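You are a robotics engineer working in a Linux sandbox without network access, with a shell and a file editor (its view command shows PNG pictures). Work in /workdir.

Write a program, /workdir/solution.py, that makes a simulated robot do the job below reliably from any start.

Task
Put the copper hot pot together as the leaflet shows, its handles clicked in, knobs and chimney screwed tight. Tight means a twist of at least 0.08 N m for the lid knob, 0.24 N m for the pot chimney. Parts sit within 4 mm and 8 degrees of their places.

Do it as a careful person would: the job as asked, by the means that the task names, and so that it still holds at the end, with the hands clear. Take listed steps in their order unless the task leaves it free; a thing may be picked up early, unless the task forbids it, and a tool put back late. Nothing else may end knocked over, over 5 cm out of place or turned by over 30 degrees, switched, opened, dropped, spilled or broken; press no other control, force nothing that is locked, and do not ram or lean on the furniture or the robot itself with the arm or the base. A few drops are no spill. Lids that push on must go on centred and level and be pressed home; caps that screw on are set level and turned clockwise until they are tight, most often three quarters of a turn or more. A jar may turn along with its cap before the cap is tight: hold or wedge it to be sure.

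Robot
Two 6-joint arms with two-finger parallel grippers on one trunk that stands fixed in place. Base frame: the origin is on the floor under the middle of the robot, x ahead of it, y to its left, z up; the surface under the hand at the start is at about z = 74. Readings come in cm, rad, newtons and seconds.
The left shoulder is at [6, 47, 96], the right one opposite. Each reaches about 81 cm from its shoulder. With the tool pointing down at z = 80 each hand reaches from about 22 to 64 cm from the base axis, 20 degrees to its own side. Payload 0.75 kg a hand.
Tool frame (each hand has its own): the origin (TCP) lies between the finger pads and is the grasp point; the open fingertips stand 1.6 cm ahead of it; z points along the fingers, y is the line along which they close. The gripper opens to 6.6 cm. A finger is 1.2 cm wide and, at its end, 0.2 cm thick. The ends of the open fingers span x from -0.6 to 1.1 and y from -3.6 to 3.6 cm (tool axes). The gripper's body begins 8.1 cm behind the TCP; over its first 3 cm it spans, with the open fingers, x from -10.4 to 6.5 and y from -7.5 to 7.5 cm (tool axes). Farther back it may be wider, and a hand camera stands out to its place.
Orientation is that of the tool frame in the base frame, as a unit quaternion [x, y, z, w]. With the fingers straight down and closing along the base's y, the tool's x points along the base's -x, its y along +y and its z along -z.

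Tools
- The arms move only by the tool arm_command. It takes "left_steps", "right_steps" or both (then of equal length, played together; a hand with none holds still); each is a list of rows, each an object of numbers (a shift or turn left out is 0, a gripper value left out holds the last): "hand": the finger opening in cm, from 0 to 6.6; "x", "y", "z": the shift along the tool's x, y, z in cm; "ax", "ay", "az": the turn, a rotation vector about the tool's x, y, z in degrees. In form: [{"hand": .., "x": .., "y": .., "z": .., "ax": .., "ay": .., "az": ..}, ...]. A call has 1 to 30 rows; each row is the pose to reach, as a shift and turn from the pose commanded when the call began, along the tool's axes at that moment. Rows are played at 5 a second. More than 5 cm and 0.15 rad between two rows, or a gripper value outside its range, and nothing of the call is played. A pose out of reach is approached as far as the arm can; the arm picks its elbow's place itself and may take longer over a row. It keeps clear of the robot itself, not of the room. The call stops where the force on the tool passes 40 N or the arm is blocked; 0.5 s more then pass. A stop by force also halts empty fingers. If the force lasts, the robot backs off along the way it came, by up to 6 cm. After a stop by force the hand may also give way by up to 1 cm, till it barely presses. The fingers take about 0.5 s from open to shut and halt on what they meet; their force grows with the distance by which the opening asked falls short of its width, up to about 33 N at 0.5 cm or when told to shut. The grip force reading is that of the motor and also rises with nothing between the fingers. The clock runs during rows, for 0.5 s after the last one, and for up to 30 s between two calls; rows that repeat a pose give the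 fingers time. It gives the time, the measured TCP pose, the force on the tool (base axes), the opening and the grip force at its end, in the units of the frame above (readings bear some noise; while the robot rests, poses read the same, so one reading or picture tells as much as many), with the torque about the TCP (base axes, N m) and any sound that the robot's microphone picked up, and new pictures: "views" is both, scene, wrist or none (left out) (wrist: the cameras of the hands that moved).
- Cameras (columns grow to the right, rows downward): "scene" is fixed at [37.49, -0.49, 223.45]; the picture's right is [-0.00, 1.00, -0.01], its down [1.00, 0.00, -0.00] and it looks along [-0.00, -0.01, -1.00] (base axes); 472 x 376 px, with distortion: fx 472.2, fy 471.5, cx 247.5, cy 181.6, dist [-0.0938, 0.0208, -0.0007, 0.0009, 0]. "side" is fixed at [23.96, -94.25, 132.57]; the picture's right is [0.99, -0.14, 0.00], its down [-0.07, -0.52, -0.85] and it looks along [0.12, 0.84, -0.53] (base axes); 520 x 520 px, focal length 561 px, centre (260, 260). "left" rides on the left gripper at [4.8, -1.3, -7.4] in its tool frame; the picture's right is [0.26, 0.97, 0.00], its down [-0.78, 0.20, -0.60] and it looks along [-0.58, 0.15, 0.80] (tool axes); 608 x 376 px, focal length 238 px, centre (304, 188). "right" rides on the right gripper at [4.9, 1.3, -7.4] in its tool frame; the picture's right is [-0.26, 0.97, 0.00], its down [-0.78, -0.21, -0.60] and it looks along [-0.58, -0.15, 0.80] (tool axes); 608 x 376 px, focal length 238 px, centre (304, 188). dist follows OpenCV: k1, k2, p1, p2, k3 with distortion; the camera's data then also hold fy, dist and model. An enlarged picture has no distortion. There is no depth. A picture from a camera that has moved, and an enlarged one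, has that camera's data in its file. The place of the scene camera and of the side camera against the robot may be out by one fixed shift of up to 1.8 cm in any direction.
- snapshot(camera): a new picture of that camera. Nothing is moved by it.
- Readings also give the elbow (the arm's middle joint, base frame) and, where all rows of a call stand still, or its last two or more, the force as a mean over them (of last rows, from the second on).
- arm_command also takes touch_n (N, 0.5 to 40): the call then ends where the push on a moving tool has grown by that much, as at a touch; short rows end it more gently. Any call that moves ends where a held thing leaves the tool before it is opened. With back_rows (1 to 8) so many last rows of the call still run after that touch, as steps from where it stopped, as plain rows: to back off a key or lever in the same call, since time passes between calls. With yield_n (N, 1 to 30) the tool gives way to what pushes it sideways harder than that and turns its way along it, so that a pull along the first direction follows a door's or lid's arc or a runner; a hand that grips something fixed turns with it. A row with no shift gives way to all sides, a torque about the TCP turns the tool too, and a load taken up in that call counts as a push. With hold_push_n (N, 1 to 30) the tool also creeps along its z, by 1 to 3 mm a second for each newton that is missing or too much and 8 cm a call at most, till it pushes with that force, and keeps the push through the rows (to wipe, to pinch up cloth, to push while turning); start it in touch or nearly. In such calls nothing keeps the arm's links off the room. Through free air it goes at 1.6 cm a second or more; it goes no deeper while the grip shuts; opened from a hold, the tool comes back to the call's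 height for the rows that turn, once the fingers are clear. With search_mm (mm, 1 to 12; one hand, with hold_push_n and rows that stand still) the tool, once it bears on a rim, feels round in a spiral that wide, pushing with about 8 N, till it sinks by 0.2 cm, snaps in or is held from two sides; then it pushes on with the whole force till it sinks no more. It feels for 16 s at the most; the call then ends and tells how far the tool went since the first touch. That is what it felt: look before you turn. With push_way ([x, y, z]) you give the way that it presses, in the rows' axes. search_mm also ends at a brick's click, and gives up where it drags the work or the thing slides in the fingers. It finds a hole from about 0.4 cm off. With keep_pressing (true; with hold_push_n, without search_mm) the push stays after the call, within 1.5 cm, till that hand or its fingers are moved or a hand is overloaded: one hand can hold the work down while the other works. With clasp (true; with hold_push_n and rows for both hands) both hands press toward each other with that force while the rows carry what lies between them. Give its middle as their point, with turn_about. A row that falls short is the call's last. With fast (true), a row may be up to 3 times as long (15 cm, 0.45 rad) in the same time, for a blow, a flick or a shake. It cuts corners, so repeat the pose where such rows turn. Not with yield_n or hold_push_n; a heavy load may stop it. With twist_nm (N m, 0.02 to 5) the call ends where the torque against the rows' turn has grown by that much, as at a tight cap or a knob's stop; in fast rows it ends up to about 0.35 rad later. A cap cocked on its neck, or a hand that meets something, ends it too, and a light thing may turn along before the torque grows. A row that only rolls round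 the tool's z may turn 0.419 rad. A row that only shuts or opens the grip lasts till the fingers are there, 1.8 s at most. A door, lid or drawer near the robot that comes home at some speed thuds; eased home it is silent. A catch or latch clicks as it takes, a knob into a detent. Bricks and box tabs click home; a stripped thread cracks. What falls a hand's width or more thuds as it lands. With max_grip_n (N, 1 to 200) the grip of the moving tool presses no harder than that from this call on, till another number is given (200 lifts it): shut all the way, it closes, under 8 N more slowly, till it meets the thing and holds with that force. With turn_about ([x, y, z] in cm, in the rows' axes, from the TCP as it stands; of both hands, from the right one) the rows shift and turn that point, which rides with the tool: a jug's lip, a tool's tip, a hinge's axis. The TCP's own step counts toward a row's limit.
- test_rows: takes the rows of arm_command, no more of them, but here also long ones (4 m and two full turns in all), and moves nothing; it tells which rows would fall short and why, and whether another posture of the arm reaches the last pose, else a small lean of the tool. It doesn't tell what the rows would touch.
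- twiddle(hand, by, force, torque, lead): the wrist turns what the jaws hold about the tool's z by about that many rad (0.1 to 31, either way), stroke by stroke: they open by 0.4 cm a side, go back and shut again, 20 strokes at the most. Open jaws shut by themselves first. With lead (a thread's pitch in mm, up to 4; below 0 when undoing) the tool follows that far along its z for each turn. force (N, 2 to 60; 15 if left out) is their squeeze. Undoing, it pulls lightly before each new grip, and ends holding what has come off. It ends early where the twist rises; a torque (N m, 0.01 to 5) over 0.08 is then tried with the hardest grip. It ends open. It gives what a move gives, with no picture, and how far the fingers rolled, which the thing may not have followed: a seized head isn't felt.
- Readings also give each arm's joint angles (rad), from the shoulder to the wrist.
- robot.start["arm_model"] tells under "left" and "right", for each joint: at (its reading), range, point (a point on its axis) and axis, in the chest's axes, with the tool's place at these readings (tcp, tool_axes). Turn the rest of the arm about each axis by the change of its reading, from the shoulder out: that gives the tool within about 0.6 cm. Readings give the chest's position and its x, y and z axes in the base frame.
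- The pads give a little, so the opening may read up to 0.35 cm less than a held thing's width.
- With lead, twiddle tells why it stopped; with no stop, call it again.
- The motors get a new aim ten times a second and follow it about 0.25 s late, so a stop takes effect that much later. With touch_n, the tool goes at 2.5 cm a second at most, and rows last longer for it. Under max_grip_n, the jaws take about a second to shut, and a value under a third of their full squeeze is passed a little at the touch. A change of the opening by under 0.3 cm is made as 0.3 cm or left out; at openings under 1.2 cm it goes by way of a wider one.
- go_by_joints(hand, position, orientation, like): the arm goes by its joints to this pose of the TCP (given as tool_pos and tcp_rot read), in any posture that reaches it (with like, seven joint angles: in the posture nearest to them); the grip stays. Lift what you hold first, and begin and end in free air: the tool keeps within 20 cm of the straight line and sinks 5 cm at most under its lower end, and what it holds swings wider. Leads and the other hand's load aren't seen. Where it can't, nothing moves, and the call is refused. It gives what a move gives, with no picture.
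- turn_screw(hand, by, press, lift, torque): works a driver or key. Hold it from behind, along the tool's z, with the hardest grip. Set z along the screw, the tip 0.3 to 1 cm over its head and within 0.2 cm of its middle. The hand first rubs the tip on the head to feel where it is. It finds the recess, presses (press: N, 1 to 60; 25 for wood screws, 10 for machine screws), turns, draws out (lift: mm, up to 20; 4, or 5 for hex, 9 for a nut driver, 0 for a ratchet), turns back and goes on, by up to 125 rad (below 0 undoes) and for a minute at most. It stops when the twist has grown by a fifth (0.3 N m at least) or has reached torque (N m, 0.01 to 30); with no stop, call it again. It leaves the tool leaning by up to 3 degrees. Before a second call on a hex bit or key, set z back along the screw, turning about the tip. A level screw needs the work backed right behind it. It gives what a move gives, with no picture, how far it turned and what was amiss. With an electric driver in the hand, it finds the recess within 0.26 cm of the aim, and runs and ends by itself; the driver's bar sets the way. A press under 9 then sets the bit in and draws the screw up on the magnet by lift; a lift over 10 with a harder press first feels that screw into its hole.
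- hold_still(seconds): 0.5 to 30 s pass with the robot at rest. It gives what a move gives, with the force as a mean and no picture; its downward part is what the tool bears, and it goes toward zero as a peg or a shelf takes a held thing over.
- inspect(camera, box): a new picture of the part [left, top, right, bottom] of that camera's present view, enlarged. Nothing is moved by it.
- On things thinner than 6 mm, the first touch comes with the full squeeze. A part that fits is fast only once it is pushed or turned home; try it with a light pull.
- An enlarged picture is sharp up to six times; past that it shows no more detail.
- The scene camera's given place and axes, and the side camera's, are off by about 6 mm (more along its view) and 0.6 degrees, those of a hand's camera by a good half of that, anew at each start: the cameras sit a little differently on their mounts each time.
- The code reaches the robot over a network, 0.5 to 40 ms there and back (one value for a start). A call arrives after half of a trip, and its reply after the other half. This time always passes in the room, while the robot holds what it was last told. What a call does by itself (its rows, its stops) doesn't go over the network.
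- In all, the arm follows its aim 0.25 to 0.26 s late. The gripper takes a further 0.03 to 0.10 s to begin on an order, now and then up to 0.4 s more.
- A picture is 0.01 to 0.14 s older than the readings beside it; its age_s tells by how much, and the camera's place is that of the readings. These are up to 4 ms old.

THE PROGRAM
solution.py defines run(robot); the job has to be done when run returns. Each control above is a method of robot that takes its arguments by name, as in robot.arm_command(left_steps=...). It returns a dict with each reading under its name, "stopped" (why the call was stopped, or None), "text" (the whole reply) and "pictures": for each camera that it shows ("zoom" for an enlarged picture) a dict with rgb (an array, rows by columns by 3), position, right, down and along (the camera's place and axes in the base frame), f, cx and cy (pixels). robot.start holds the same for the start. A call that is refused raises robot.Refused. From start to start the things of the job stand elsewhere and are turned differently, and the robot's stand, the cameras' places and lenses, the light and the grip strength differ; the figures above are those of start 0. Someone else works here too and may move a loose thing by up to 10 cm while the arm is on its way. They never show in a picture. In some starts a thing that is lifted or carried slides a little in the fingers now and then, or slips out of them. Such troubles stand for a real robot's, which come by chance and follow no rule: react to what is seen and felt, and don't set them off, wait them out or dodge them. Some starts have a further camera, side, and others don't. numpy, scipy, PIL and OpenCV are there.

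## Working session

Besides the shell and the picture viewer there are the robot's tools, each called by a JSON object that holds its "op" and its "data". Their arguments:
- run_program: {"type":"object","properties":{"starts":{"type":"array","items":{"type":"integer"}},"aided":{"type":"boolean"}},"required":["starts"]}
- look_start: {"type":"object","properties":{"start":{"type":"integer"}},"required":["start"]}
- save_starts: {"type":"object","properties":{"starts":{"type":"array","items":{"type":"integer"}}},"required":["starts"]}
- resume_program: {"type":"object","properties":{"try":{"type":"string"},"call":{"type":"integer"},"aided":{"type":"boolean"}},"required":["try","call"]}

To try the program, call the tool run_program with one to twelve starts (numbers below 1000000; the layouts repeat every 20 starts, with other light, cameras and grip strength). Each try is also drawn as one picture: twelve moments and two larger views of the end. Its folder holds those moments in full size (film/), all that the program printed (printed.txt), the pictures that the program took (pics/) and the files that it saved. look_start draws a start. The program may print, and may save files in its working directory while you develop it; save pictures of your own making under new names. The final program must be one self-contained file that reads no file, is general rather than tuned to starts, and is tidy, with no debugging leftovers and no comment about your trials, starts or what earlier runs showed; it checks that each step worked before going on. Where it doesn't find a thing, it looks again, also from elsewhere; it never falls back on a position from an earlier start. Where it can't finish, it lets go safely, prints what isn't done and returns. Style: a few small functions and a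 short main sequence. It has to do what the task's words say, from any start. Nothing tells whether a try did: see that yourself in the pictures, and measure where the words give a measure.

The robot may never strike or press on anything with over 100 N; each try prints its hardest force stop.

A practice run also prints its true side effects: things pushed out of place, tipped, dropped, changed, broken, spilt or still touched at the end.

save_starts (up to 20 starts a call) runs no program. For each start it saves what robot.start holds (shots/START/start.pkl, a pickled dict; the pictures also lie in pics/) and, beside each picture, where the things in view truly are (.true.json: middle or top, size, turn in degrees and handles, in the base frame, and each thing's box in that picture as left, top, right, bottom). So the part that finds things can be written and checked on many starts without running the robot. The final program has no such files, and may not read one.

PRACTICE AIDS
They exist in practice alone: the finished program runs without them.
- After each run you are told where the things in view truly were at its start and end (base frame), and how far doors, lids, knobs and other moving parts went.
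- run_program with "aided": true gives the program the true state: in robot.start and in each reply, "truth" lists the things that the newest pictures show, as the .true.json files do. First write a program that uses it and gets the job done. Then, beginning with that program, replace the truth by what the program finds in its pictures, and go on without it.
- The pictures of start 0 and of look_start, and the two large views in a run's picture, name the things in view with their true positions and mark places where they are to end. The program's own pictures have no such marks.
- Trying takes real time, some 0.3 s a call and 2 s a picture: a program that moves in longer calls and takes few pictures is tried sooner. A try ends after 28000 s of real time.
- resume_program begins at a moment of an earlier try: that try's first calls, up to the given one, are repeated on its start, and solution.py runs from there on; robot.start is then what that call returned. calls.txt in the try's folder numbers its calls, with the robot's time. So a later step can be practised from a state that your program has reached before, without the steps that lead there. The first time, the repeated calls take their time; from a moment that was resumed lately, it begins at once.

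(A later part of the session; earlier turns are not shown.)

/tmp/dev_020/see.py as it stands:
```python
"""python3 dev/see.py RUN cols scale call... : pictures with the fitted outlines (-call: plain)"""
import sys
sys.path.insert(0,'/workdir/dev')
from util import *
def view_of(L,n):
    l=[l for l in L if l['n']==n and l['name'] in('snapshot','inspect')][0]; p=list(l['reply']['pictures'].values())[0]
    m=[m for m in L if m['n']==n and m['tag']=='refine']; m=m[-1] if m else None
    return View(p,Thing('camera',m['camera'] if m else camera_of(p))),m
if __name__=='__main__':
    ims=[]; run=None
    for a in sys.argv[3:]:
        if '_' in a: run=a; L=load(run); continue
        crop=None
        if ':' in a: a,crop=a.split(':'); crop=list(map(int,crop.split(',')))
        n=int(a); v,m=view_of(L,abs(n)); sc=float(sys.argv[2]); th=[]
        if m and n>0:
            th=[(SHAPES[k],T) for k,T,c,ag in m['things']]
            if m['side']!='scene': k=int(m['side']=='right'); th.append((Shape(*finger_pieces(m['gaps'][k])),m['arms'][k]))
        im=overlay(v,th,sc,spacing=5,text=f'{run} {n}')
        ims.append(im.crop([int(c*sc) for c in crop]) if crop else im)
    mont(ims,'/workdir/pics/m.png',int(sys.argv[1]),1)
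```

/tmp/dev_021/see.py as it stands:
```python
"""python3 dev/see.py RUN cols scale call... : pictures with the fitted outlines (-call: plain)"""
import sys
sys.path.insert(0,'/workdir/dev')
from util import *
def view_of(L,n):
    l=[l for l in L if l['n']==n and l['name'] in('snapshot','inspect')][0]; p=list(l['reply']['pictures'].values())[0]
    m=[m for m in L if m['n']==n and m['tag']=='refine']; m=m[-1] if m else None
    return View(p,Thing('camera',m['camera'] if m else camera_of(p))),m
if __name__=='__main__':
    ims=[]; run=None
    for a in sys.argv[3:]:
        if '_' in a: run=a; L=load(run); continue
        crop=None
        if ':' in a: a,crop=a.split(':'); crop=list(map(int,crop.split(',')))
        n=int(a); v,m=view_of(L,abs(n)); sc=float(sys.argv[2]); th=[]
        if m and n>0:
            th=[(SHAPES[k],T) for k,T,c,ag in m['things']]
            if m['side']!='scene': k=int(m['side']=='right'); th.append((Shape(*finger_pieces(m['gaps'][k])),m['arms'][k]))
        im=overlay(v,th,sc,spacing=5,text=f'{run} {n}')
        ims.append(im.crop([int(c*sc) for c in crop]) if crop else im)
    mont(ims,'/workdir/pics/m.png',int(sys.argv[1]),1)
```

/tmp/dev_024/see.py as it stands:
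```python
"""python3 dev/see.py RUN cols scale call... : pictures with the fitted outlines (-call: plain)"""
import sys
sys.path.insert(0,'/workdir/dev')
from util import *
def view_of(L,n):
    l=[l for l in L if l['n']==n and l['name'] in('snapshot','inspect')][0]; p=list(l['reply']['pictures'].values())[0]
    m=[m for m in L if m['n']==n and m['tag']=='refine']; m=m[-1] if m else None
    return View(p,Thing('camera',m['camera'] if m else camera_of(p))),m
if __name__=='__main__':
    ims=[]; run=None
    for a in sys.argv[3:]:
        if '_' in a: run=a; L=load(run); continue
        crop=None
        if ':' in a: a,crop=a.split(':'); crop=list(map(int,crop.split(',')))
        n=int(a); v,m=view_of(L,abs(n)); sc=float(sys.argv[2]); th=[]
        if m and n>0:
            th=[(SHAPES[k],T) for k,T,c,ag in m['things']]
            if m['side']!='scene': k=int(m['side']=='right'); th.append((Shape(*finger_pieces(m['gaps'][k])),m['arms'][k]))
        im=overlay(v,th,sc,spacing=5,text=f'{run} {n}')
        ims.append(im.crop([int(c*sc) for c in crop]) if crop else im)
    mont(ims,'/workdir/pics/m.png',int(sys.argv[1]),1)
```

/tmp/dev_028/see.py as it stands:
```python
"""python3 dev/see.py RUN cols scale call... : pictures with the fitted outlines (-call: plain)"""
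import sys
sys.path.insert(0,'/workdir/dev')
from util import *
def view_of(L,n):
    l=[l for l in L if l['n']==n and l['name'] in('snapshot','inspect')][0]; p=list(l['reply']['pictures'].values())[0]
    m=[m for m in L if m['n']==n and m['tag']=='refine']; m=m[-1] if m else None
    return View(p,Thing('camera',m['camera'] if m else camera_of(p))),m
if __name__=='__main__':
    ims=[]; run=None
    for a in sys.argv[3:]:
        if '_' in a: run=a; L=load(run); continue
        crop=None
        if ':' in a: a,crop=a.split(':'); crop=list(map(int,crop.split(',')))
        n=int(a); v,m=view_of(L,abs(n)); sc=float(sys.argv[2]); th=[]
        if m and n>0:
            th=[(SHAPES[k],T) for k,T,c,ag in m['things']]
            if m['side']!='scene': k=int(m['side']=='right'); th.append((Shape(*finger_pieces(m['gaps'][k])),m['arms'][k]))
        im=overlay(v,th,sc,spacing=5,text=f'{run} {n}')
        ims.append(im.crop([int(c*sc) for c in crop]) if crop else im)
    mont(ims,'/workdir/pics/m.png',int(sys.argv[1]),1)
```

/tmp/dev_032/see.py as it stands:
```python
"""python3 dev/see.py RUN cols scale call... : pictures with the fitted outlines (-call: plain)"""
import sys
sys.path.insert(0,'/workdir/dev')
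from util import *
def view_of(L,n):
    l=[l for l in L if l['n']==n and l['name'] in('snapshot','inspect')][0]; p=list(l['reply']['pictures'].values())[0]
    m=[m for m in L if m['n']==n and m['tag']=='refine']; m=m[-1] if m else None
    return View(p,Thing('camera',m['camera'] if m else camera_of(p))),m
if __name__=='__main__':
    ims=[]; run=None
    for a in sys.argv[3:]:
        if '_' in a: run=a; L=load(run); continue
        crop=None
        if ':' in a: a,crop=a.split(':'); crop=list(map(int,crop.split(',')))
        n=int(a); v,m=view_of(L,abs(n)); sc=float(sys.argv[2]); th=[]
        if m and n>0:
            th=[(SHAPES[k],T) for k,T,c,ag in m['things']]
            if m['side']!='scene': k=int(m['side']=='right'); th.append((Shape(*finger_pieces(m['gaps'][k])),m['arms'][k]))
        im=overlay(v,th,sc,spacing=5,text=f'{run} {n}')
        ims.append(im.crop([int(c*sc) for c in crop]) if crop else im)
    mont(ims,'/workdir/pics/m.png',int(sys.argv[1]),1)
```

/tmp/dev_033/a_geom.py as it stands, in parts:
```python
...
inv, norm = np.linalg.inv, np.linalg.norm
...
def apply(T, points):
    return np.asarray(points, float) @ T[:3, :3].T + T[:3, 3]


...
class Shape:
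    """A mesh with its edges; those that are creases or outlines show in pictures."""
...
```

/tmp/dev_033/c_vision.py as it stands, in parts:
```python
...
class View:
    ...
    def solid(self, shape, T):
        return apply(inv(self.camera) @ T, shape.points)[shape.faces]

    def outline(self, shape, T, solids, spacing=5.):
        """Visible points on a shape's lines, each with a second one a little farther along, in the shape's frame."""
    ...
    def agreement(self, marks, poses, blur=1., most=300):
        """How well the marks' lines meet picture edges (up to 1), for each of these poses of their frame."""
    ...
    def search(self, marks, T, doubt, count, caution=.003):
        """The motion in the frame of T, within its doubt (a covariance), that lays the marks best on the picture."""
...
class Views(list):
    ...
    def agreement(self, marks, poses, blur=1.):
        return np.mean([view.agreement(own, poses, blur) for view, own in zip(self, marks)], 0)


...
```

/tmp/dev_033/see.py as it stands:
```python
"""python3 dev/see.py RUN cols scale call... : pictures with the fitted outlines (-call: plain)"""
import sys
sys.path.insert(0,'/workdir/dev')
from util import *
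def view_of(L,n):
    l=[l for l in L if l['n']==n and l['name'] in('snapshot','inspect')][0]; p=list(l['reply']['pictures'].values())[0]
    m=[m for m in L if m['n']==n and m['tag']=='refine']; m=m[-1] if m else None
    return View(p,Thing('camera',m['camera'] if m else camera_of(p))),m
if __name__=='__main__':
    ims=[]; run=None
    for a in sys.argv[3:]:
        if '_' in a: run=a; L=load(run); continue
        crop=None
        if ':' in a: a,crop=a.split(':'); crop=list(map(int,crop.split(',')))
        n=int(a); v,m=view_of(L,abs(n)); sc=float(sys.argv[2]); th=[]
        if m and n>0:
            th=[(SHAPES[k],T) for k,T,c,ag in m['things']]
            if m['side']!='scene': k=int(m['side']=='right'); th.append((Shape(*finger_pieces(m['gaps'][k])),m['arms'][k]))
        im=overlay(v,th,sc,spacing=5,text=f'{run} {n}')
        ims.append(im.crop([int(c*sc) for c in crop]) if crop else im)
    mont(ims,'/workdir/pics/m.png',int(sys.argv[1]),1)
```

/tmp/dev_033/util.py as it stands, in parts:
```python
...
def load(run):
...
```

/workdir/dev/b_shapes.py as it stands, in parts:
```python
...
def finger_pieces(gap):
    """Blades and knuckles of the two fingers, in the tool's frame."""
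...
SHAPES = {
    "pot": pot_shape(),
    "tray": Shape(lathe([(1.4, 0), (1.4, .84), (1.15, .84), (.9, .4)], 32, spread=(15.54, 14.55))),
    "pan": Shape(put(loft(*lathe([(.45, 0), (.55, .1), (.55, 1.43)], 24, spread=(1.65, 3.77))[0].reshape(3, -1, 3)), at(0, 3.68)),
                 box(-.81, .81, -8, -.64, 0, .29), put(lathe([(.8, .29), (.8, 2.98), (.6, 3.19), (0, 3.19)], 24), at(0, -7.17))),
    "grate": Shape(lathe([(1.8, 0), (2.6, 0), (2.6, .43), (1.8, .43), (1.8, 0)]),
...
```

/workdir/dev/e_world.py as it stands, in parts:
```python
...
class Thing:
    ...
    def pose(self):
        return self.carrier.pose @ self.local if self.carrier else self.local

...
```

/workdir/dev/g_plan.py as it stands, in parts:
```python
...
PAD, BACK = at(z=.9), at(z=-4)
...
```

```bash
cd /workdir
python3 dev/brief.py 036_start199 036_start183 036_start189 036_start197 | cut -c1-900
```

```text
036_start199 
 k0@18 t53 POT POT pan -0.4 -0.8 -0.0 /0d 
 k1@125 t192 peck+(0.03) grate -0.6 0.2 0.0 /0d 
 k2@163 t244 peck+(0.08) charcoal 1.3 0.1 0.3 /0d 
 k3@205 t296 peck+(0.00) divider -0.2 -0.2 -0.0 /0d 
 k4@239 t342 peck+(-0.03) divider 0.1 -0.3 -0.0 /0d 
 k5@278 t392 POT peck+(0.07) divider -0.8 -0.4 -0.0 /0d 
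 k6@345 t480 POT peck-(4.44) peck+(0.03) divider 0.7 0.2 -0.1 /0d 
 k7@420 t576 peck-(1.11) peck+(0.22) snap@474 10.0N0.3 handle 0.3 -1.1 -0.1 /0d 
 k8@478 t654 POT peck-(1.41) moved@558 handle -0.3 0.3 -0.1 7.3 6.2 1.7 peck-(1.36) peck-(1.24) peck-(1.07) moved@606 handle 0.2 -0.4 0.0 3.3 2.8 0.2 peck-(0.90) !!621 the left arm stopped: stopped in row 5 (left hand): the held thing lef!! thud@622 again pot 0.49 by -0.1 0.1 !!632 the handle is not where it should be!! again pot 0.50 by -0.2 -0.0 !!641 the handle is not where it should be!! again pot 0.49 by -0.1 -0.1 !!651 the handle is not where it should be!! again pot 0.46 by -0.3 -0.1 !!660 the handle is not where it should be!!
036_start183 
 k0@18 t51 POT !!58 the left arm stopped: stopped in row 3 (left hand): the held thing lef!! again pot 0.62 by 0.0 -0.0 again pan 0.83 by 0.0 -0.6 stance 0.79 0.72 z0.0 t0 pan 0.5 -0.7 -0.0 /0d 
 k1@115 t186 !!129 the right arm stopped: stopped in row 6 (right hand): the held thing l!! again pot 0.62 by 0.1 -0.1 again grate 0.53 by 0.0 -0.0 stance 0.64 0.54 z0.0 t0 peck+(0.02) grate 0.9 0.8 0.0 /0d 
 k2@171 t267 peck+(0.07) charcoal -0.3 0.5 0.3 /0d 
 k3@203 t309 peck+(-0.16) divider 1.3 0.1 -0.0 /0d 
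 k4@247 t364 peck-(4.17) peck+(-0.14) divider 0.4 0.5 0.0 /0d 
 k5@297 t423 moved@317 divider -0.4 0.3 -0.6 3.7 5.4 1.2 peck+(0.08) divider -0.1 0.1 -0.0 /0d 
 k6@332 t471 POT peck-(4.25) peck-(4.14) peck+(-0.30) divider 0.4 0.3 -0.0 /0d 
 k7@431 t592 !!445 the left arm stopped: stopped in row 6 (left hand): the held thing lef!! again pot 0.45 by 0.1 -0.0 again handle 1.43 by -0.1 0.1 stance 0.76 0.69 z-0.0 t0 peck-(1.15) peck-(1.09) peck-(1.14) peck+(0.69) snap@528 7.0N0.0 handle 0.0 -0.1 -0.1 /0d 
 k8@532 t722 POT peck+(0.11) snap@612 7.0N0.3 handle -0.2 -0.1 -0.1 /0d 
 k9@616 t832 peck+(0.14) lid 0.0 0.3 0.1 /0d 
 k10@650 t877 peck+(0.18) lid 0.1 -0.6 -0.0 /0d 
 k11@684 t929 POT moved@727 knob 0.1 -0.0 -0.3 2.8 0.7 0.9 peck+(0.17) S0.03 S0.04 S0.06 T(0.09 0.10 0.10 0.15) knob -0.0 1.7 -0.2 /0d 
 k12@847 t1113 POT peck+(0.16) S0.05 S0.05 S0.08 T(0.15 0.01 0.18 0.14) knob 1.0 0.2 -0.1 /0d 
 k13@1032 t1325 peck-(0.97) peck+(0.66) S0.08 S0.08 T(0.14 0.28 0.27 0.33) chimney -0.2 -0.2 -0.0 /0d 
 k14@1166 t1464 peck+(-0.02) pipe 0.4 0.8 -0.0 /0d 
 k15@1206 t1514 !!1217 the right arm stopped: stopped in row 3 (right hand): the held thing l!! again pot 0.59 by 0.2 0.1 again cap 0.86 by -0.7 0.5 stance 0.93 0.83 z0.0 t0 peck+(0.20) cap -0.1 0.4 0.0 /0d
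036_start189 
 k0@18 t53 POT blocked pan -0.1 -0.3 -0.0 /0d 
 k1@102 t156 peck+(0.03) grate 0.9 -0.3 0.0 /0d 
 k2@138 t205 peck+(0.06) charcoal 1.2 0.3 0.3 /0d 
 k3@174 t253 peck+(-0.06) divider 0.2 -0.1 -0.0 /0d 
 k4@204 t295 peck+(-0.12) divider 0.5 -0.1 -0.0 /0d 
 k5@244 t347 POT peck+(-0.12) divider 0.4 -0.6 -0.0 /0d 
 k6@305 t434 POT peck+(0.18) divider 0.8 0.1 -0.0 /0d 
 k7@375 t532 peck+(0.07) snap@422 10.0N0.0 handle 0.2 -0.7 -0.1 /0d 
 k8@426 t601 POT peck+(0.13) snap@503 10.0N0.3 handle 0.0 -0.1 0.0 /0d 
 k9@507 t711 peck-(0.62) peck-(0.58) peck-(0.60) peck+(0.19) lid 0.5 -0.8 0.1 /0d 
 k10@565 t780 peck+(-0.03) lid 0.1 -0.1 -0.0 /0d 
 k11@602 t835 peck+(0.17) S0.02 S0.03 S0.04 T(0.12 0.10 0.09 0.15) knob 0.4 -0.9 -0.1 /0d 
 k12@737 t981 peck+(0.38) S0.05 S0.05 S0.03 T(0.11 0.06 0.37 0.31) knob 0.4 -0.4 0.0 /0d 
 k13@874 t1130 !!887 the right arm stopped: stopped in row 6 (right hand): the held thing l!! again pot 0.48 by -0.1 0.2 again chimney 0.83 by -0.3 -0.3 stance 0.82 0.73 z-0.0 t0 moved@915 chimney -0.1 0.0 -0.1 0.6 -1.3 0.3 peck+(0.67) S0.07 S0.08 T(0.03 0.16 0.33 0.42) chimney -0.1 -0.1 -0.0 /0d 
 k14@1022 t1313 peck+(0.06) pipe 0.1 0.0 0.1 /0d 
 k15@1055 t1358 peck+(0.12) cap 0.1 0.7 0.2 /0d
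036_start197 
 k0@18 t52 POT pan -0.4 -0.7 -0.0 /0d 
 k1@101 t160 !!107 the grate is not where it should be!! again pot 0.54 by 0.1 0.1 again grate 0.41 by 2.0 -3.3 peck+(0.04) grate 1.0 1.3 0.1 /0d 
 k2@142 t218 peck+(0.07) charcoal 0.8 -0.1 0.2 /0d 
 k3@173 t258 peck+(-0.04) divider -0.2 0.0 -0.0 /0d 
 k4@205 t302 peck+(-0.13) divider 0.9 -0.3 -0.0 /0d 
 k5@246 t355 peck+(-0.11) divider 0.8 -0.3 -0.0 /0d 
 k6@281 t403 POT peck+(-0.10) divider -0.2 -0.3 0.0 /0d 
 k7@360 t508 peck-(0.99) peck+(-0.13) snap@412 10.0N0.3 handle 0.4 0.2 -0.0 /0d 
 k8@416 t585 POT peck+(-0.09) snap@491 7.0N0.3 handle 0.1 -0.0 -0.1 /0d 
 k9@495 t695 peck+(0.01) lid -0.2 -0.1 0.0 /0d 
 k10@527 t742 peck+(0.05) lid 0.1 -0.3 -0.0 /0d 
 k11@558 t791 POT peck+(0.14) S0.05 S0.06 S0.07 T(0.06 0.17 0.11 0.17) knob 0.8 -0.9 -0.0 /0d 
 k12@726 t984 POT !!786 the stud is not where it should be!! again pot 0.49 by 0.1 -0.0 peck+(0.23) S0.04 S0.07 S0.07 T(0.02 0.10 0.10 0.16) knob 0.6 0.3 -0.0 /0d 
 k13@915 t1216 peck+(0.68) S0.09 S0.06 T(0.11 0.09 0.41 0.41) chimney 0.3 -0.4 0.1 /0d 
 k14@1041 t1355 peck+(0.02) pipe -0.0 0.0 0.1 /0d 
 k15@1074 t1398 peck+(0.11) cap 0.6 0.4 0.1 /0d
```

View /workdir/runs/036_start199/film.png

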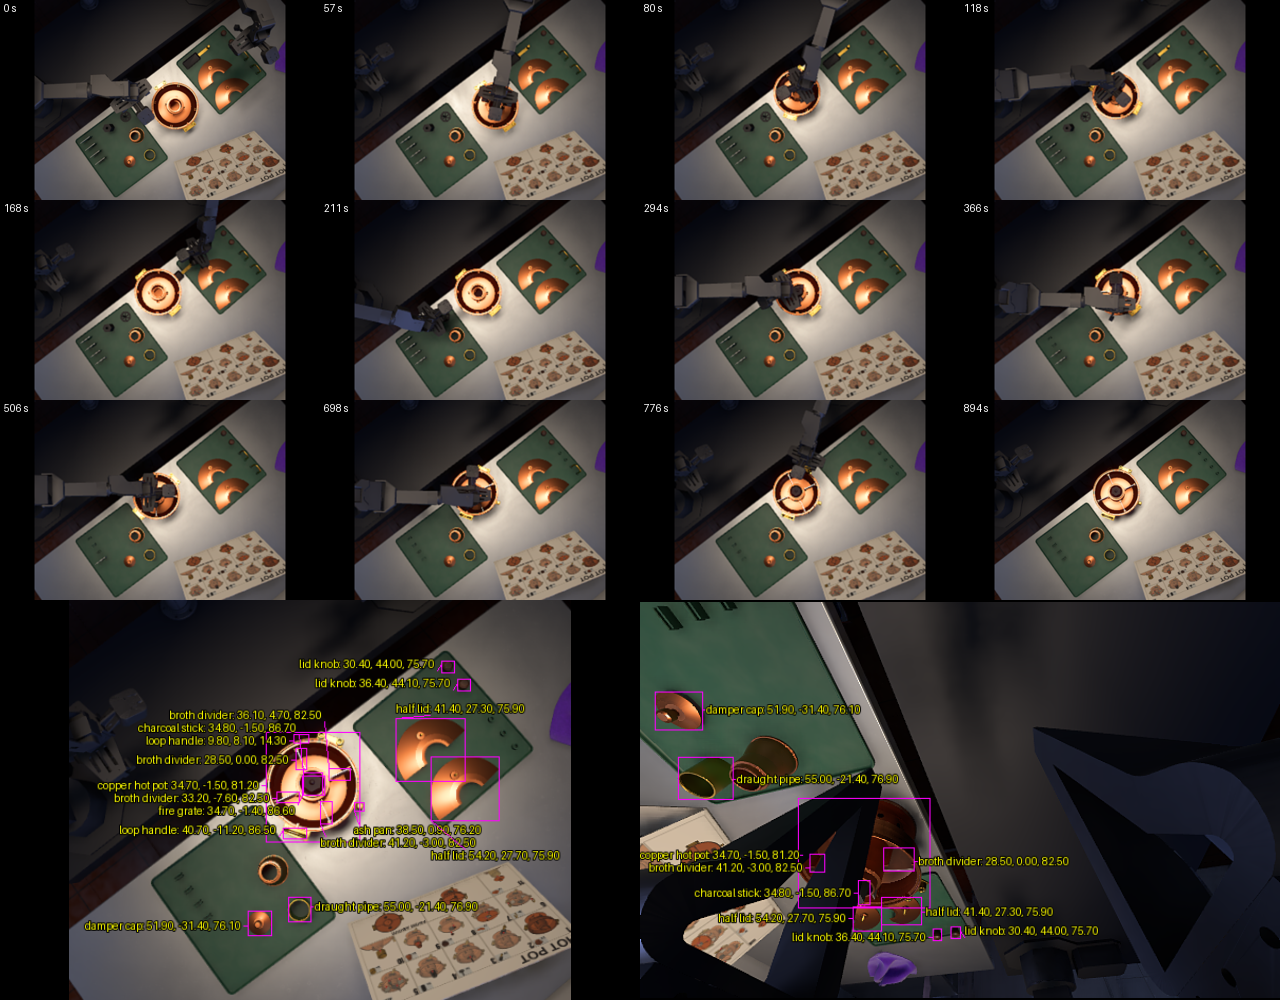

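```bash
cd /workdir && sed -n 1,30p dev/pecks.py && python3 dev/pecks.py 036_start199 520 625 handle | cut -c1-220; python3 dev/est.py 036_start199 520 625 handle | cut -c1-200 | head -40
```

```text
"""python3 dev/pecks.py RUN a b name : pecks with the truth in the pot's frame"""
import sys
sys.path.insert(0,'/workdir/dev')
from util import *
run,a,b,name=sys.argv[1],int(sys.argv[2]),int(sys.argv[3]),sys.argv[4]; L=pickle.load(open(f'/workdir/runs/{run}/log.pkl','rb')); last=None; ref=None
for l in L:
    if l['name']=='arm_command': last=l
    if l['name'] in('inspect','snapshot'): pic=l
    if l['tag']=='refine': ref=l
    if l['tag'] in('peck','placed') and a<=l['n']<=b:
        s='left' if 'left_steps' in last['args'] else 'right'; p=np.array(last['reply'][s+'_tool_pos']); tr=(pic['reply'].get('truth') or [])+(last['reply'].get('truth') or [])
        pot=[t for t in tr if 'hot pot' in t['name']]; ts=[t for t in tr if name in t['name']]; o=''
        if pot and ts:
            P=at(*pot[0]['centre'][:2],74,pot[0]['yaw']); t=min(ts,key=lambda t:norm(np.array(t['centre'])-p))
            o=f"true {apply(inv(P),t['centre'])[:2]} z{np.array(t['foot_top_z'])-74} yaw {wrap(t['yaw']-pot[0]['yaw']):.0f} t{t['tilt']} potT{pot[0]['tilt']}"
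        kind=[v for k,v in NAMES.items() if name in k][0]; P=[T for k,T,c,g in ref['things'] if k=='pot'][0]
        k,T,c,g=min([x for x in ref['things'] if x[0]==kind],key=lambda x:norm(x[1][:3,3]+x[1][:3,:3]@SHAPES[kind].middle-p))
        E=inv(P)@T
        print(l['n'],l['tag'],'%.2f'%l.get('height',0),'est',apply(E,SHAPES[kind].middle)[:2],'z%.2f'%E[2,3],'yaw%.1f'%yaw_of(E),'tilt',turn_of(inv(at(yaw=yaw_of(E)))@E)[:2],'ag %.2f'%(g or 0),'|',o)
547 peck 1.41 est [11.25 -0.05] z11.12 yaw-90.1 tilt [0.48 0.08] ag 0.25 | true [11.13 -0.12] z[10.9 16.7] yaw -174 t3 potT0
558 peck 1.36 est [11.16  0.04] z10.96 yaw-88.7 tilt [8.01 1.72] ag 0.45 | true [11.1   0.02] z[10.9 16.8] yaw -174 t5 potT0
573 peck 1.24 est [11.26 -0.12] z10.95 yaw-89.9 tilt [ 0.26 -0.07] ag 0.41 | true [11.21 -0.17] z[11.  16.7] yaw -175 t2 potT0
590 peck 1.07 est [11.07  0.  ] z10.78 yaw-90.4 tilt [-0.86  0.14] ag 0.39 | true [11.1   0.02] z[10.8 16.7] yaw -172 t12 potT0
606 peck 0.90 est [10.17  0.02] z10.56 yaw-90.1 tilt [3.34 0.99] ag 0.47 | true [10.88  0.04] z[10.6 16.6] yaw -168 t22 potT0
521 fetch/take/look tray ag 0.72 err [ 1.9  1.6 -1.5] others [ 2.3 -0.5] yaw 2/-88 tilt 0/0
524 fetch/take/look tray ag 0.68 err [ 1.9  1.6 -1.5] others  yaw 2/-88 tilt 0/0
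531 fetch/lift/look left ag 0.67 err [ 2.1  1.2 -1.7] others  yaw 1/-88 tilt 0/0
534 bring_i/lower_i/look left ag 0.46 err [ 1.1 -1.1  1.3] others [ 1.6 -2.2] yaw 32/-52 tilt 0/1
537 bring_i/lower_i/look left ag 0.30 err [ 2.3 -1.3  1.7] others [ 2.  -1.8] yaw 32/-52 tilt 0/1
541 lower_i/line_up/look left ag 0.30 err [ 1.7 -0.5  1.2] others [ 2.  -1.8] yaw 32/-52 tilt 0/1
543 lower_i/line_up/look left ag 0.29 err [ 1.7 -0.8  1.4] others [ 2.  -1.8] yaw 32/-52 tilt 0/1
545 lower_i/line_up/look left ag 0.32 err [ 2.3 -0.5  1. ] others [ 2.  -1.8] yaw 32/-52 tilt 0/1
547 bring_i/lower_i/look left ag 0.25 err [ 1.2 -0.7  1.3] others [ 2.  -1.8] yaw 32/-52 tilt 1/3
549 bring_i/lower_i/look left ag 0.30 err [ 2.  -0.8  1.3] others [ 2.  -1.9] yaw 32/-52 tilt 1/3
553 lower_i/line_up/look left ag 0.27 err [ 2.1 -0.9  0.8] others [ 2.  -1.9] yaw 32/-52 tilt 0/2
556 lower_i/line_up/look left ag 0.30 err [ 2.  -1.   0.7] others [ 2.  -1.9] yaw 32/-52 tilt 0/2
558 bring_i/lower_i/look left ag 0.45 err [ 1.7 -1.4 -1. ] others [ 2. -2.] yaw 33/-52 tilt 8/5
560 bring_i/lower_i/look left ag 0.45 err [ 1.5 -2.2 -0.1] others [ 2. -2.] yaw 34/-52 tilt 7/5
564 lower_i/line_up/look left ag 0.47 err [ 1.3 -2.3 -0.7] others [ 2. -2.] yaw 33/-53 tilt 0/2
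568 lower_i/line_up/look left ag 0.46 err [ 1.7 -1.5 -0.5] others [ 2.1 -1.9] yaw 32/-53 tilt 0/2
571 lower_i/line_up/look left ag 0.47 err [ 1.4 -1.8 -0.6] others [ 2.1 -1.9] yaw 33/-53 tilt 0/2
573 bring_i/lower_i/look left ag 0.41 err [ 1.5 -1.5 -0.7] others [ 2.1 -1.9] yaw 32/-53 tilt 0/2
575 bring_i/lower_i/look left ag 0.45 err [ 1.7 -2.  -0.9] others [ 1.9 -2.3] yaw 32/-53 tilt 1/1
578 lower_i/line_up/look left ag 0.37 err [ 1.4 -1.9 -1.1] others [ 2.1 -1.8] yaw 32/-53 tilt 0/1
582 lower_i/line_up/look left ag 0.37 err [ 1.9 -1.7 -0.8] others [ 2.2 -1.8] yaw 32/-53 tilt 0/0
587 lower_i/line_up/look left ag 0.40 err [ 2.1 -2.2 -1.1] others [ 2.2 -1.8] yaw 32/-53 tilt 0/0
590 bring_i/lower_i/look left ag 0.39 err [ 2.2 -2.1 -1.4] others [ 2.2 -1.8] yaw 32/-50 tilt 1/12
592 bring_i/lower_i/look left ag 0.37 err [ 2.2 -2.  -1.5] others [ 2.1 -2.3] yaw 32/-49 tilt 1/13
595 lower_i/line_up/look left ag 0.28 err [ 1.8 -2.  -1.4] others [ 2.3 -1.8] yaw 32/-49 tilt 0/13
598 lower_i/line_up/look left ag 0.28 err [ 2.  -2.2 -1.7] others [ 2.3 -1.8] yaw 32/-49 tilt 0/13
603 lower_i/line_up/look left ag 0.29 err [ 1.9 -1.8 -1.5] others [ 2.3 -1.8] yaw 32/-49 tilt 0/13
606 bring_i/lower_i/look left ag 0.47 err [ 2.4 -8.8 -2. ] others [ 2.1 -2.2] yaw 32/-46 tilt 4/22
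608 bring_i/lower_i/look left ag 0.40 err [ 1.5 -8.8 -2. ] others [ 1.7 -2.6] yaw 32/-46 tilt 4/22
612 lower_i/line_up/look left ag 0.35 err [ 1.9 -8.8 -1.6] others [ 2.3 -1.7] yaw 32/-45 tilt 0/17
616 lower_i/line_up/look left ag 0.35 err [ 2.1 -8.1 -2. ] others [ 2.3 -1.7] yaw 32/-45 tilt 1/18
620 lower_i/line_up/look left ag 0.37 err [ 2.  -8.4 -1.7] others [ 2.3 -1.7] yaw 32/-45 tilt 0/17
```

```bash
cd /workdir && python3 dev/see.py 3 1 036_start199 531 534 537 545 558 571 2>&1 | tail -2
```

```text
(no output)
```

View /workdir/pics/m.png

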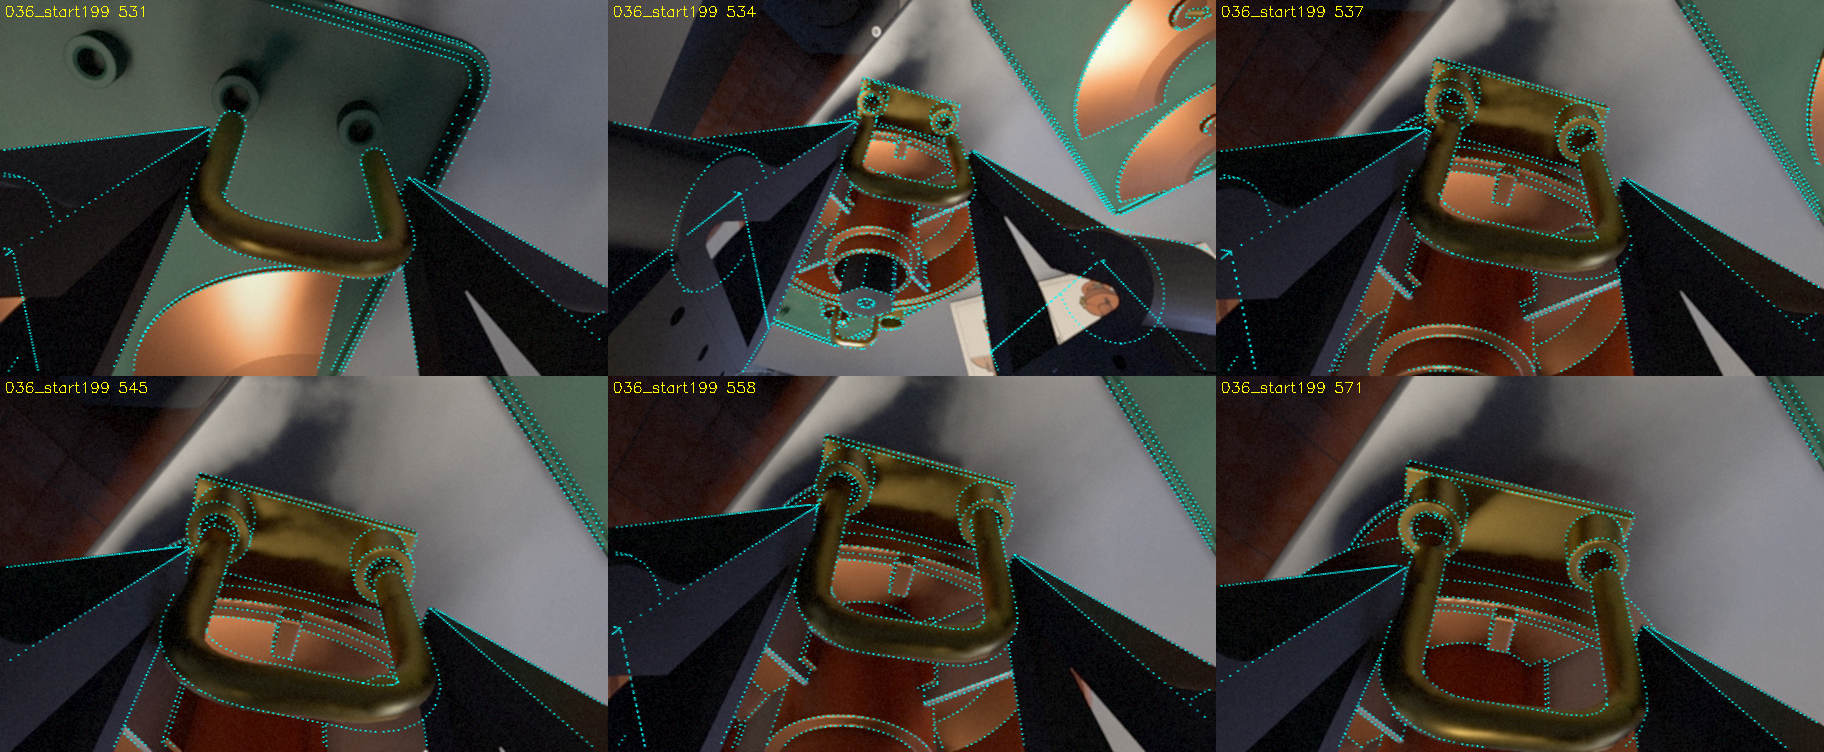

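```bash
cd /workdir && cat dev/util.py | head -60; cat dev/t12.py | head -50
```

```text
import os
os.environ['OMP_NUM_THREADS']='1'; os.environ['OPENBLAS_NUM_THREADS']='1'
import sys,pickle,json,glob,time
sys.path[:0]=['/workdir/dev','/workdir']
for _p in sorted(glob.glob('/workdir/dev/[a-o]_*.py')): exec(compile(open(_p).read(),_p,'exec'))
cv2.setNumThreads(1)
MARKS=[]
def mark(tag,**k): MARKS.append((tag,k))
from PIL import Image, ImageDraw
from mont import mont
np.set_printoptions(precision=2,suppress=True,linewidth=170)
def overlay(v,things,scale=2,occ=(),spacing=3,text='',gamma=.7,colour=(0,255,255)):
    """things, occ: lists of (shape, T)"""
    im=cv2.resize((255*(v.rgb/255.)**gamma).astype(np.uint8),None,fx=scale,fy=scale,interpolation=cv2.INTER_CUBIC)
    solids=[v.solid(*a) for a in list(things)+list(occ)]
    for sh,T in things:
        m=v.outline(sh,T,solids,spacing)
        for u in v.project(apply(T,m[:,0])): cv2.circle(im,tuple(np.round(((u+.5)*scale-.5)*16).astype(int)),int(5*scale),colour,-1,cv2.LINE_AA,4)
    cv2.putText(im,str(text),(4,16),0,.5,(255,255,0),1)
    return Image.fromarray(im)
NAMES={'copper hot pot':'pot','ash pan':'pan','fire grate':'grate','charcoal stick':'charcoal','broth divider':'divider','half lid':'lid','draught pipe':'pipe','damper cap':'cap','loop handle':'handle','lid knob':'knob','pot chimney':'chimney'}
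def truth_pose(t):
    n=NAMES[t['name']]; T=at(*t['centre'][:2],t['foot_top_z'][0],t['yaw'])
    if n=='lid': T=T@at(0,5.02)
    if n=='handle': T=T@at(yaw=90)
    return n,T
def truth_things(s):
    seen={}
    for f in glob.glob(f'/workdir/shots/{s%20}/pics/*.true.json'):
        for t in json.load(open(f))['things']: seen[t['name'],tuple(t['centre'])]=t
    return [truth_pose(seen[k]) for k in sorted(seen)]
class Lazy(dict):
    def __getitem__(s,k):
        if k=='rgb' and s.get('rgb') is None: return np.array(Image.open(s['file']).convert('RGB'))
        return dict.__getitem__(s,k)
def load(run):
    L=pickle.load(open(f'/workdir/runs/{run}/log.pkl','rb'))
    files=sorted(glob.glob(f'/workdir/runs/{run}/pics/*.png'),key=lambda f:int(os.path.basename(f).split('_')[0]))
    need=[(l,c) for l in L[1:] for c in (l.get('reply',{}).get('pictures') or {})]
    later=files[len(files)-len(need):]
    for (l,c),f in zip(need,later):
        p=l['reply']['pictures'][c]=Lazy(l['reply']['pictures'][c],file=f)
        if p.get('rgb') is not None and p['rgb'].ndim<3: p['rgb']=cv2.imdecode(p['rgb'],1)
    P=L[0]['reply'].get('pictures') or {}
    for c in P: P[c]=Lazy(P[c],file=f'/workdir/runs/{run}/pics/000_{c}.png',rgb=None)
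    return L
class Stub:
    def __init__(s,start): s.start=start
import sys
sys.path.insert(0,'/workdir/dev')
from util import *
from see import view_of
from multiprocessing import Pool
def one(run):
    L=load(run); out=[]; lids=0
    for l in L:
        if l['name'] in('inspect','snapshot'): pic=l
        if l['tag']=='placed' and l['kind']=='lid': lids+=1
        if l['tag']=='placed' and l['kind']=='chimney': break
        if l['tag']=='refine' and lids and l['sought']==['pot'] and pic['name']=='snapshot' and l['gaps'][l['side']=='right']>6.4 and pic['who'][-4] in('take','slide_pot'):
            v,m=view_of(L,l['n']); A=m['arms'][m['side']=='right']; th=m['things']; P=th[2][1]
            if norm(A[:2,3]-P[:2,3])>4: continue
            for k,x in enumerate(th):
                if x[0]=='lid' and x[2]=='pot':
                    T=P@at(z=11.48,yaw=180*round(yaw_of(inv(P)@x[1])/180))
                    solids=[v.solid(SHAPES[y[0]],T if j==k else y[1]) for j,y in enumerate(th)]+[v.solid(Shape(*finger_pieces(6.6)),A)]
                    marks=v.outline(SHAPES['lid'],T,solids,6.); cnt=[(marks[:,0,0]*s>7.5).sum() for s in(1,-1)]
                    if min(cnt)<12: continue
                    res=[]
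                    for sp,n in(((.1,.1,.03,.2,.2,1),600),((.2,.2,.5,3,3,3),3000)):
                        mo=v.search(marks,T,np.diag(sp)**2,n,.008); D=pose(mo[:3],mo[3:]); res.append(v.agreement(marks,(T@D)[None])[0])
                    tr=[t for t in pic['reply'].get('truth') or [] if 'half lid' in t['name'] and norm(np.array(t['centre'])-apply(T,(0,-5,1.5)))<2]
                    out.append((run[-3:],l['n'],tr[0]['tilt'] if tr else -1,*np.round(res,2),apply(D,[(9.9,-.4,0),(-9.9,-.4,0),(0,-9.9,0)])[:,2],cnt))
    return out
if __name__=='__main__':
    R=sum(Pool(4).map(one,[r for r in sorted(os.listdir('/workdir/runs')) if r[:3] in('033','035')]),[])
    print(len(R))
    for r in sorted(R,key=lambda r:r[3]-r[4])[:14]: print(*r)
    print('bad:')
    for r in R:
        if r[2]>1: print(*r)
```

```bash
cd /workdir && cat dev/see.py | head -30; cat > dev/t14.py <<'E'
"""held-thing spot replays: near score and best scores for several slide spreads"""
import sys
sys.path.insert(0,'/workdir/dev')
from util import *
from see import view_of
from multiprocessing import Pool
SP=[(.3,.02,.4,2,4,1),(.3,.02,.4,2,4,4),(.5,.02,.8,4,15,5)]
def test(L,n,kind):
    v,m=view_of(L,n); s=m['side']=='right'; A=m['arms0'][s]; th=m['things']
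    k=[j for j,x in enumerate(th) if x[0]==kind and x[2]==m['side']]
    if not k: return
    k=k[0]; T=m['arms'][s]@inv(A)@m['before'][k]; A=m['arms'][s]; F=A@PAD
    solids=[v.solid(SHAPES[y[0]],T if j==k else y[1]) for j,y in enumerate(th)]+[v.solid(Shape(*finger_pieces(m['gaps'][s])),A)]
    marks=apply(inv(F)@T,v.outline(SHAPES[kind],T,solids,4.)); out=[]; base=np.diag((.03,.02,.03,.3,.5,.5))**2
    for sp,c in [(np.zeros(6),600)]+[(x,3000) for x in SP]:
        mo=v.search(marks,F,base+np.diag(sp)**2,c,.008); out.append('%.2f%s'%(v.agreement(marks,(F@pose(mo[:3],mo[3:]))[None])[0],np.round(mo,1) if np.any(sp) else ''))
    return n,*out
if __name__=='__main__':
    L=load(sys.argv[1])
    for n in sys.argv[3:]: print(*test(L,int(n),sys.argv[2]))
E
python3 dev/t14.py 036_start199 handle 531 534 537 545 547 549 558 560 573 575 590 592 606 608
```

```text
"""python3 dev/see.py RUN cols scale call... : pictures with the fitted outlines (-call: plain)"""
import sys
sys.path.insert(0,'/workdir/dev')
from util import *
def view_of(L,n):
    l=[l for l in L if l['n']==n and l['name'] in('snapshot','inspect')][0]; p=list(l['reply']['pictures'].values())[0]
    m=[m for m in L if m['n']==n and m['tag']=='refine']; m=m[-1] if m else None
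    return View(p,Thing('camera',m['camera'] if m else camera_of(p))),m
if __name__=='__main__':
    ims=[]; run=None
    for a in sys.argv[3:]:
        if '_' in a: run=a; L=load(run); continue
        crop=None
        if ':' in a: a,crop=a.split(':'); crop=list(map(int,crop.split(',')))
        n=int(a); v,m=view_of(L,abs(n)); sc=float(sys.argv[2]); th=[]
        if m and n>0:
            th=[(SHAPES[k],T) for k,T,c,ag in m['things']]
            if m['side']!='scene': k=int(m['side']=='right'); th.append((Shape(*finger_pieces(m['gaps'][k])),m['arms'][k]))
        im=overlay(v,th,sc,spacing=5,text=f'{run} {n}')
        ims.append(im.crop([int(c*sc) for c in crop]) if crop else im)
    mont(ims,'/workdir/pics/m.png',int(sys.argv[1]),1)
531 0.68 0.69[-0.   0.   0.1 -0.5 -0.4 -0. ] 0.69[-0.   0.   0.1 -0.  -0.6 -0.6] 0.69[-0.  -0.   0.1 -0.6 -0.  -0.3]
534 0.48 0.53[-0.1 -0.   0.1 -0.3  1.3 -2.1] 0.59[-0.1 -0.   0.2 -0.2  0.6 -4.9] 0.57[-0.2  0.   0.2  0.1 -0.1 -4.8]
537 0.33 0.46[-0.1  0.   0.2 -0.7  1.5 -3. ] 0.56[-0.1 -0.   0.2 -0.2  0.1 -6. ] 0.55[-0.1 -0.   0.2 -0.5 -0.5 -6.3]
545 0.37 0.44[-0.  -0.   0.1  0.4  1.4 -1.8] 0.57[-0.1 -0.   0.3  1.   2.7 -5. ] 0.54[-0.2 -0.   0.4  0.   3.  -5.4]
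547 0.25 0.46[-0.1 -0.   0.2  1.9  7.6 -1.6] 0.56[-0.2 -0.   0.2  1.3  5.8 -5.3] 0.56[-0.2 -0.   0.3  0.9  6.3 -6.7]
549 0.31 0.44[-0.1 -0.   0.2  0.8  4.9 -1.7] 0.54[-0.2 -0.   0.1  0.4  2.1 -6.7] 0.53[-0.2 -0.   0.2  0.4  2.2 -6.4]
558 0.46 0.48[-0.  -0.   0.1 -0.3  1.  -0.6] 0.50[-0.1 -0.   0.  -0.   0.8 -3.5] 0.51[-0.1 -0.  -0.  -0.2 -3.  -5.5]
560 0.47 0.48[ 0.  -0.  -0.1  0.1 -1.1 -1.3] 0.53[-0.1 -0.   0.  -0.8 -2.3 -4.1] 0.50[-0.   0.  -0.   0.2 -2.6 -4.1]
573 0.40 0.52[ 0.  -0.   0.   1.3  5.5 -1.1] 0.53[-0.  -0.   0.  -0.   3.9 -3.2] 0.52[-0.  -0.   0.   0.4  4.3 -3.4]
575 0.48 0.53[-0.   0.   0.   0.1  2.4 -1.6] 0.56[-0.1 -0.   0.  -0.6  1.  -4.7] 0.55[-0.1 -0.   0.1 -0.7  1.5 -5. ]
590 0.38 0.51[-0.3  0.   0.1  0.2  9.9 -1.3] 0.55[-0.2  0.  -0.  -0.6 12.  -5.4] 0.59[-0.2  0.   0.  -1.4 14.4 -4.7]
592 0.35 0.47[-0.2  0.  -0.1 -0.6  7.7 -0.5] 0.54[-0.1 -0.  -0.1 -2.6 11.  -5.4] 0.57[-0.1  0.  -0.1 -0.2 18.5  1.6]
606 0.48 0.49[-0.1  0.   0.1  0.5  0.9  0.3] 0.49[-0.   0.   0.1  0.2  0.6 -0.1] 0.58[ 0.3 -0.  -0.4 -1.5 18.8 -1.2]
608 0.40 0.42[-0.1  0.   0.1  1.1 -3.2 -0.1] 0.41[-0.2  0.   0.2  0.8 -1.  -0.2] 0.53[ 0.3 -0.  -0.4 -2.8 19.7 -3. ]
```

```bash
cd /workdir && cat > /tmp/s1.py <<'E'
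import sys
sys.path.insert(0,'/workdir/dev')
from util import *
import collections
D=collections.defaultdict(list)
for r in sorted(os.listdir('/workdir/runs')):
    if r[:3] not in('035','036'): continue
    L=pickle.load(open(f'/workdir/runs/{r}/log.pkl','rb'))
    for l in L:
        if l['name'] in('inspect','snapshot'): pic=l
        if l['tag']=='spot' and 'near' in l:
            D[l['kind'],pic['who'][-4] if pic['who'][-3]=='look' else '?'].append(l['near'])
for k in sorted(D):
    if len(D[k])>8: print(k,len(D[k]),np.percentile(D[k],[0,5,25,50,90]))
E
python3 /tmp/s1.py
```

```text
('cap', 'install') 22 [0.6  0.62 0.7  0.75 0.77]
('cap', 'lift') 23 [0.61 0.62 0.69 0.73 0.78]
('cap', 'lower_in') 70 [0.48 0.52 0.57 0.61 0.7 ]
('cap', 'take') 46 [0.69 0.72 0.77 0.79 0.84]
('charcoal', 'install') 24 [0.6  0.63 0.71 0.84 0.9 ]
('charcoal', 'lift') 24 [0.56 0.66 0.74 0.81 0.87]
('charcoal', 'lower_in') 78 [0.51 0.57 0.66 0.76 0.82]
('charcoal', 'take') 48 [0.59 0.64 0.74 0.78 0.84]
('chimney', 'install') 22 [0.56 0.59 0.65 0.68 0.72]
('chimney', 'lift') 22 [0.57 0.59 0.64 0.67 0.73]
('chimney', 'lower_in') 112 [0.33 0.51 0.6  0.63 0.7 ]
('chimney', 'screw') 64 [0.52 0.58 0.62 0.65 0.68]
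('chimney', 'take') 48 [0.57 0.59 0.65 0.7  0.78]
('divider', 'install') 95 [0.61 0.68 0.77 0.8  0.84]
('divider', 'lift') 96 [0.25 0.38 0.45 0.49 0.62]
('divider', 'lower_in') 355 [0.17 0.42 0.52 0.56 0.67]
('divider', 'read_face') 96 [0.35 0.43 0.53 0.57 0.62]
('divider', 'take') 196 [0.29 0.59 0.66 0.69 0.73]
('grate', 'install') 24 [0.25 0.41 0.47 0.51 0.58]
('grate', 'lift') 25 [0.51 0.53 0.57 0.59 0.64]
('grate', 'lower_in') 82 [0.17 0.37 0.46 0.52 0.59]
('grate', 'take') 53 [-0.01  0.47  0.54  0.58  0.66]
('handle', 'install') 45 [0.54 0.6  0.62 0.67 0.75]
('handle', 'lift') 46 [0.6  0.61 0.66 0.7  0.79]
('handle', 'lower_in') 185 [0.28 0.43 0.53 0.59 0.69]
('handle', 'press_home') 98 [0.21 0.44 0.56 0.6  0.72]
('handle', 'take') 94 [0.19 0.58 0.67 0.7  0.77]
('knob', 'install') 44 [0.35 0.41 0.51 0.58 0.7 ]
('knob', 'lift') 44 [0.31 0.34 0.41 0.5  0.59]
('knob', 'lower_in') 138 [0.29 0.31 0.41 0.45 0.57]
('knob', 'screw') 173 [0.36 0.39 0.45 0.51 0.61]
('knob', 'take') 93 [0.04 0.41 0.52 0.63 0.76]
('lid', 'install') 44 [0.53 0.57 0.66 0.71 0.8 ]
('lid', 'lift') 44 [0.56 0.59 0.64 0.69 0.78]
('lid', 'lower_in') 150 [0.2  0.47 0.57 0.62 0.69]
('lid', 'take') 88 [0.58 0.63 0.7  0.74 0.81]
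('pan', 'advances') 128 [0.44 0.56 0.68 0.72 0.79]
('pan', 'install') 24 [0.4  0.43 0.48 0.54 0.63]
('pan', 'lift') 26 [0.59 0.62 0.65 0.67 0.75]
('pan', 'slide_in') 88 [0.4  0.43 0.49 0.55 0.79]
('pan', 'take') 52 [0.52 0.62 0.66 0.71 0.77]
('pipe', 'install') 22 [0.65 0.67 0.73 0.78 0.82]
('pipe', 'lift') 22 [0.64 0.65 0.71 0.73 0.8 ]
('pipe', 'lower_in') 110 [0.42 0.56 0.66 0.71 0.78]
('pipe', 'take') 45 [0.21 0.64 0.73 0.78 0.86]
('pot', 'find_door') 24 [0.55 0.56 0.6  0.62 0.68]
('pot', 'lower_in') 346 [0.52 0.58 0.65 0.7  0.77]
('pot', 'slide_in') 56 [0.36 0.41 0.46 0.51 0.59]
('pot', 'slide_pot') 127 [0.54 0.61 0.65 0.68 0.72]
('pot', 'take') 255 [0.11 0.52 0.61 0.65 0.72]
('stud', 'lower_in') 92 [0.22 0.39 0.47 0.56 0.68]
```

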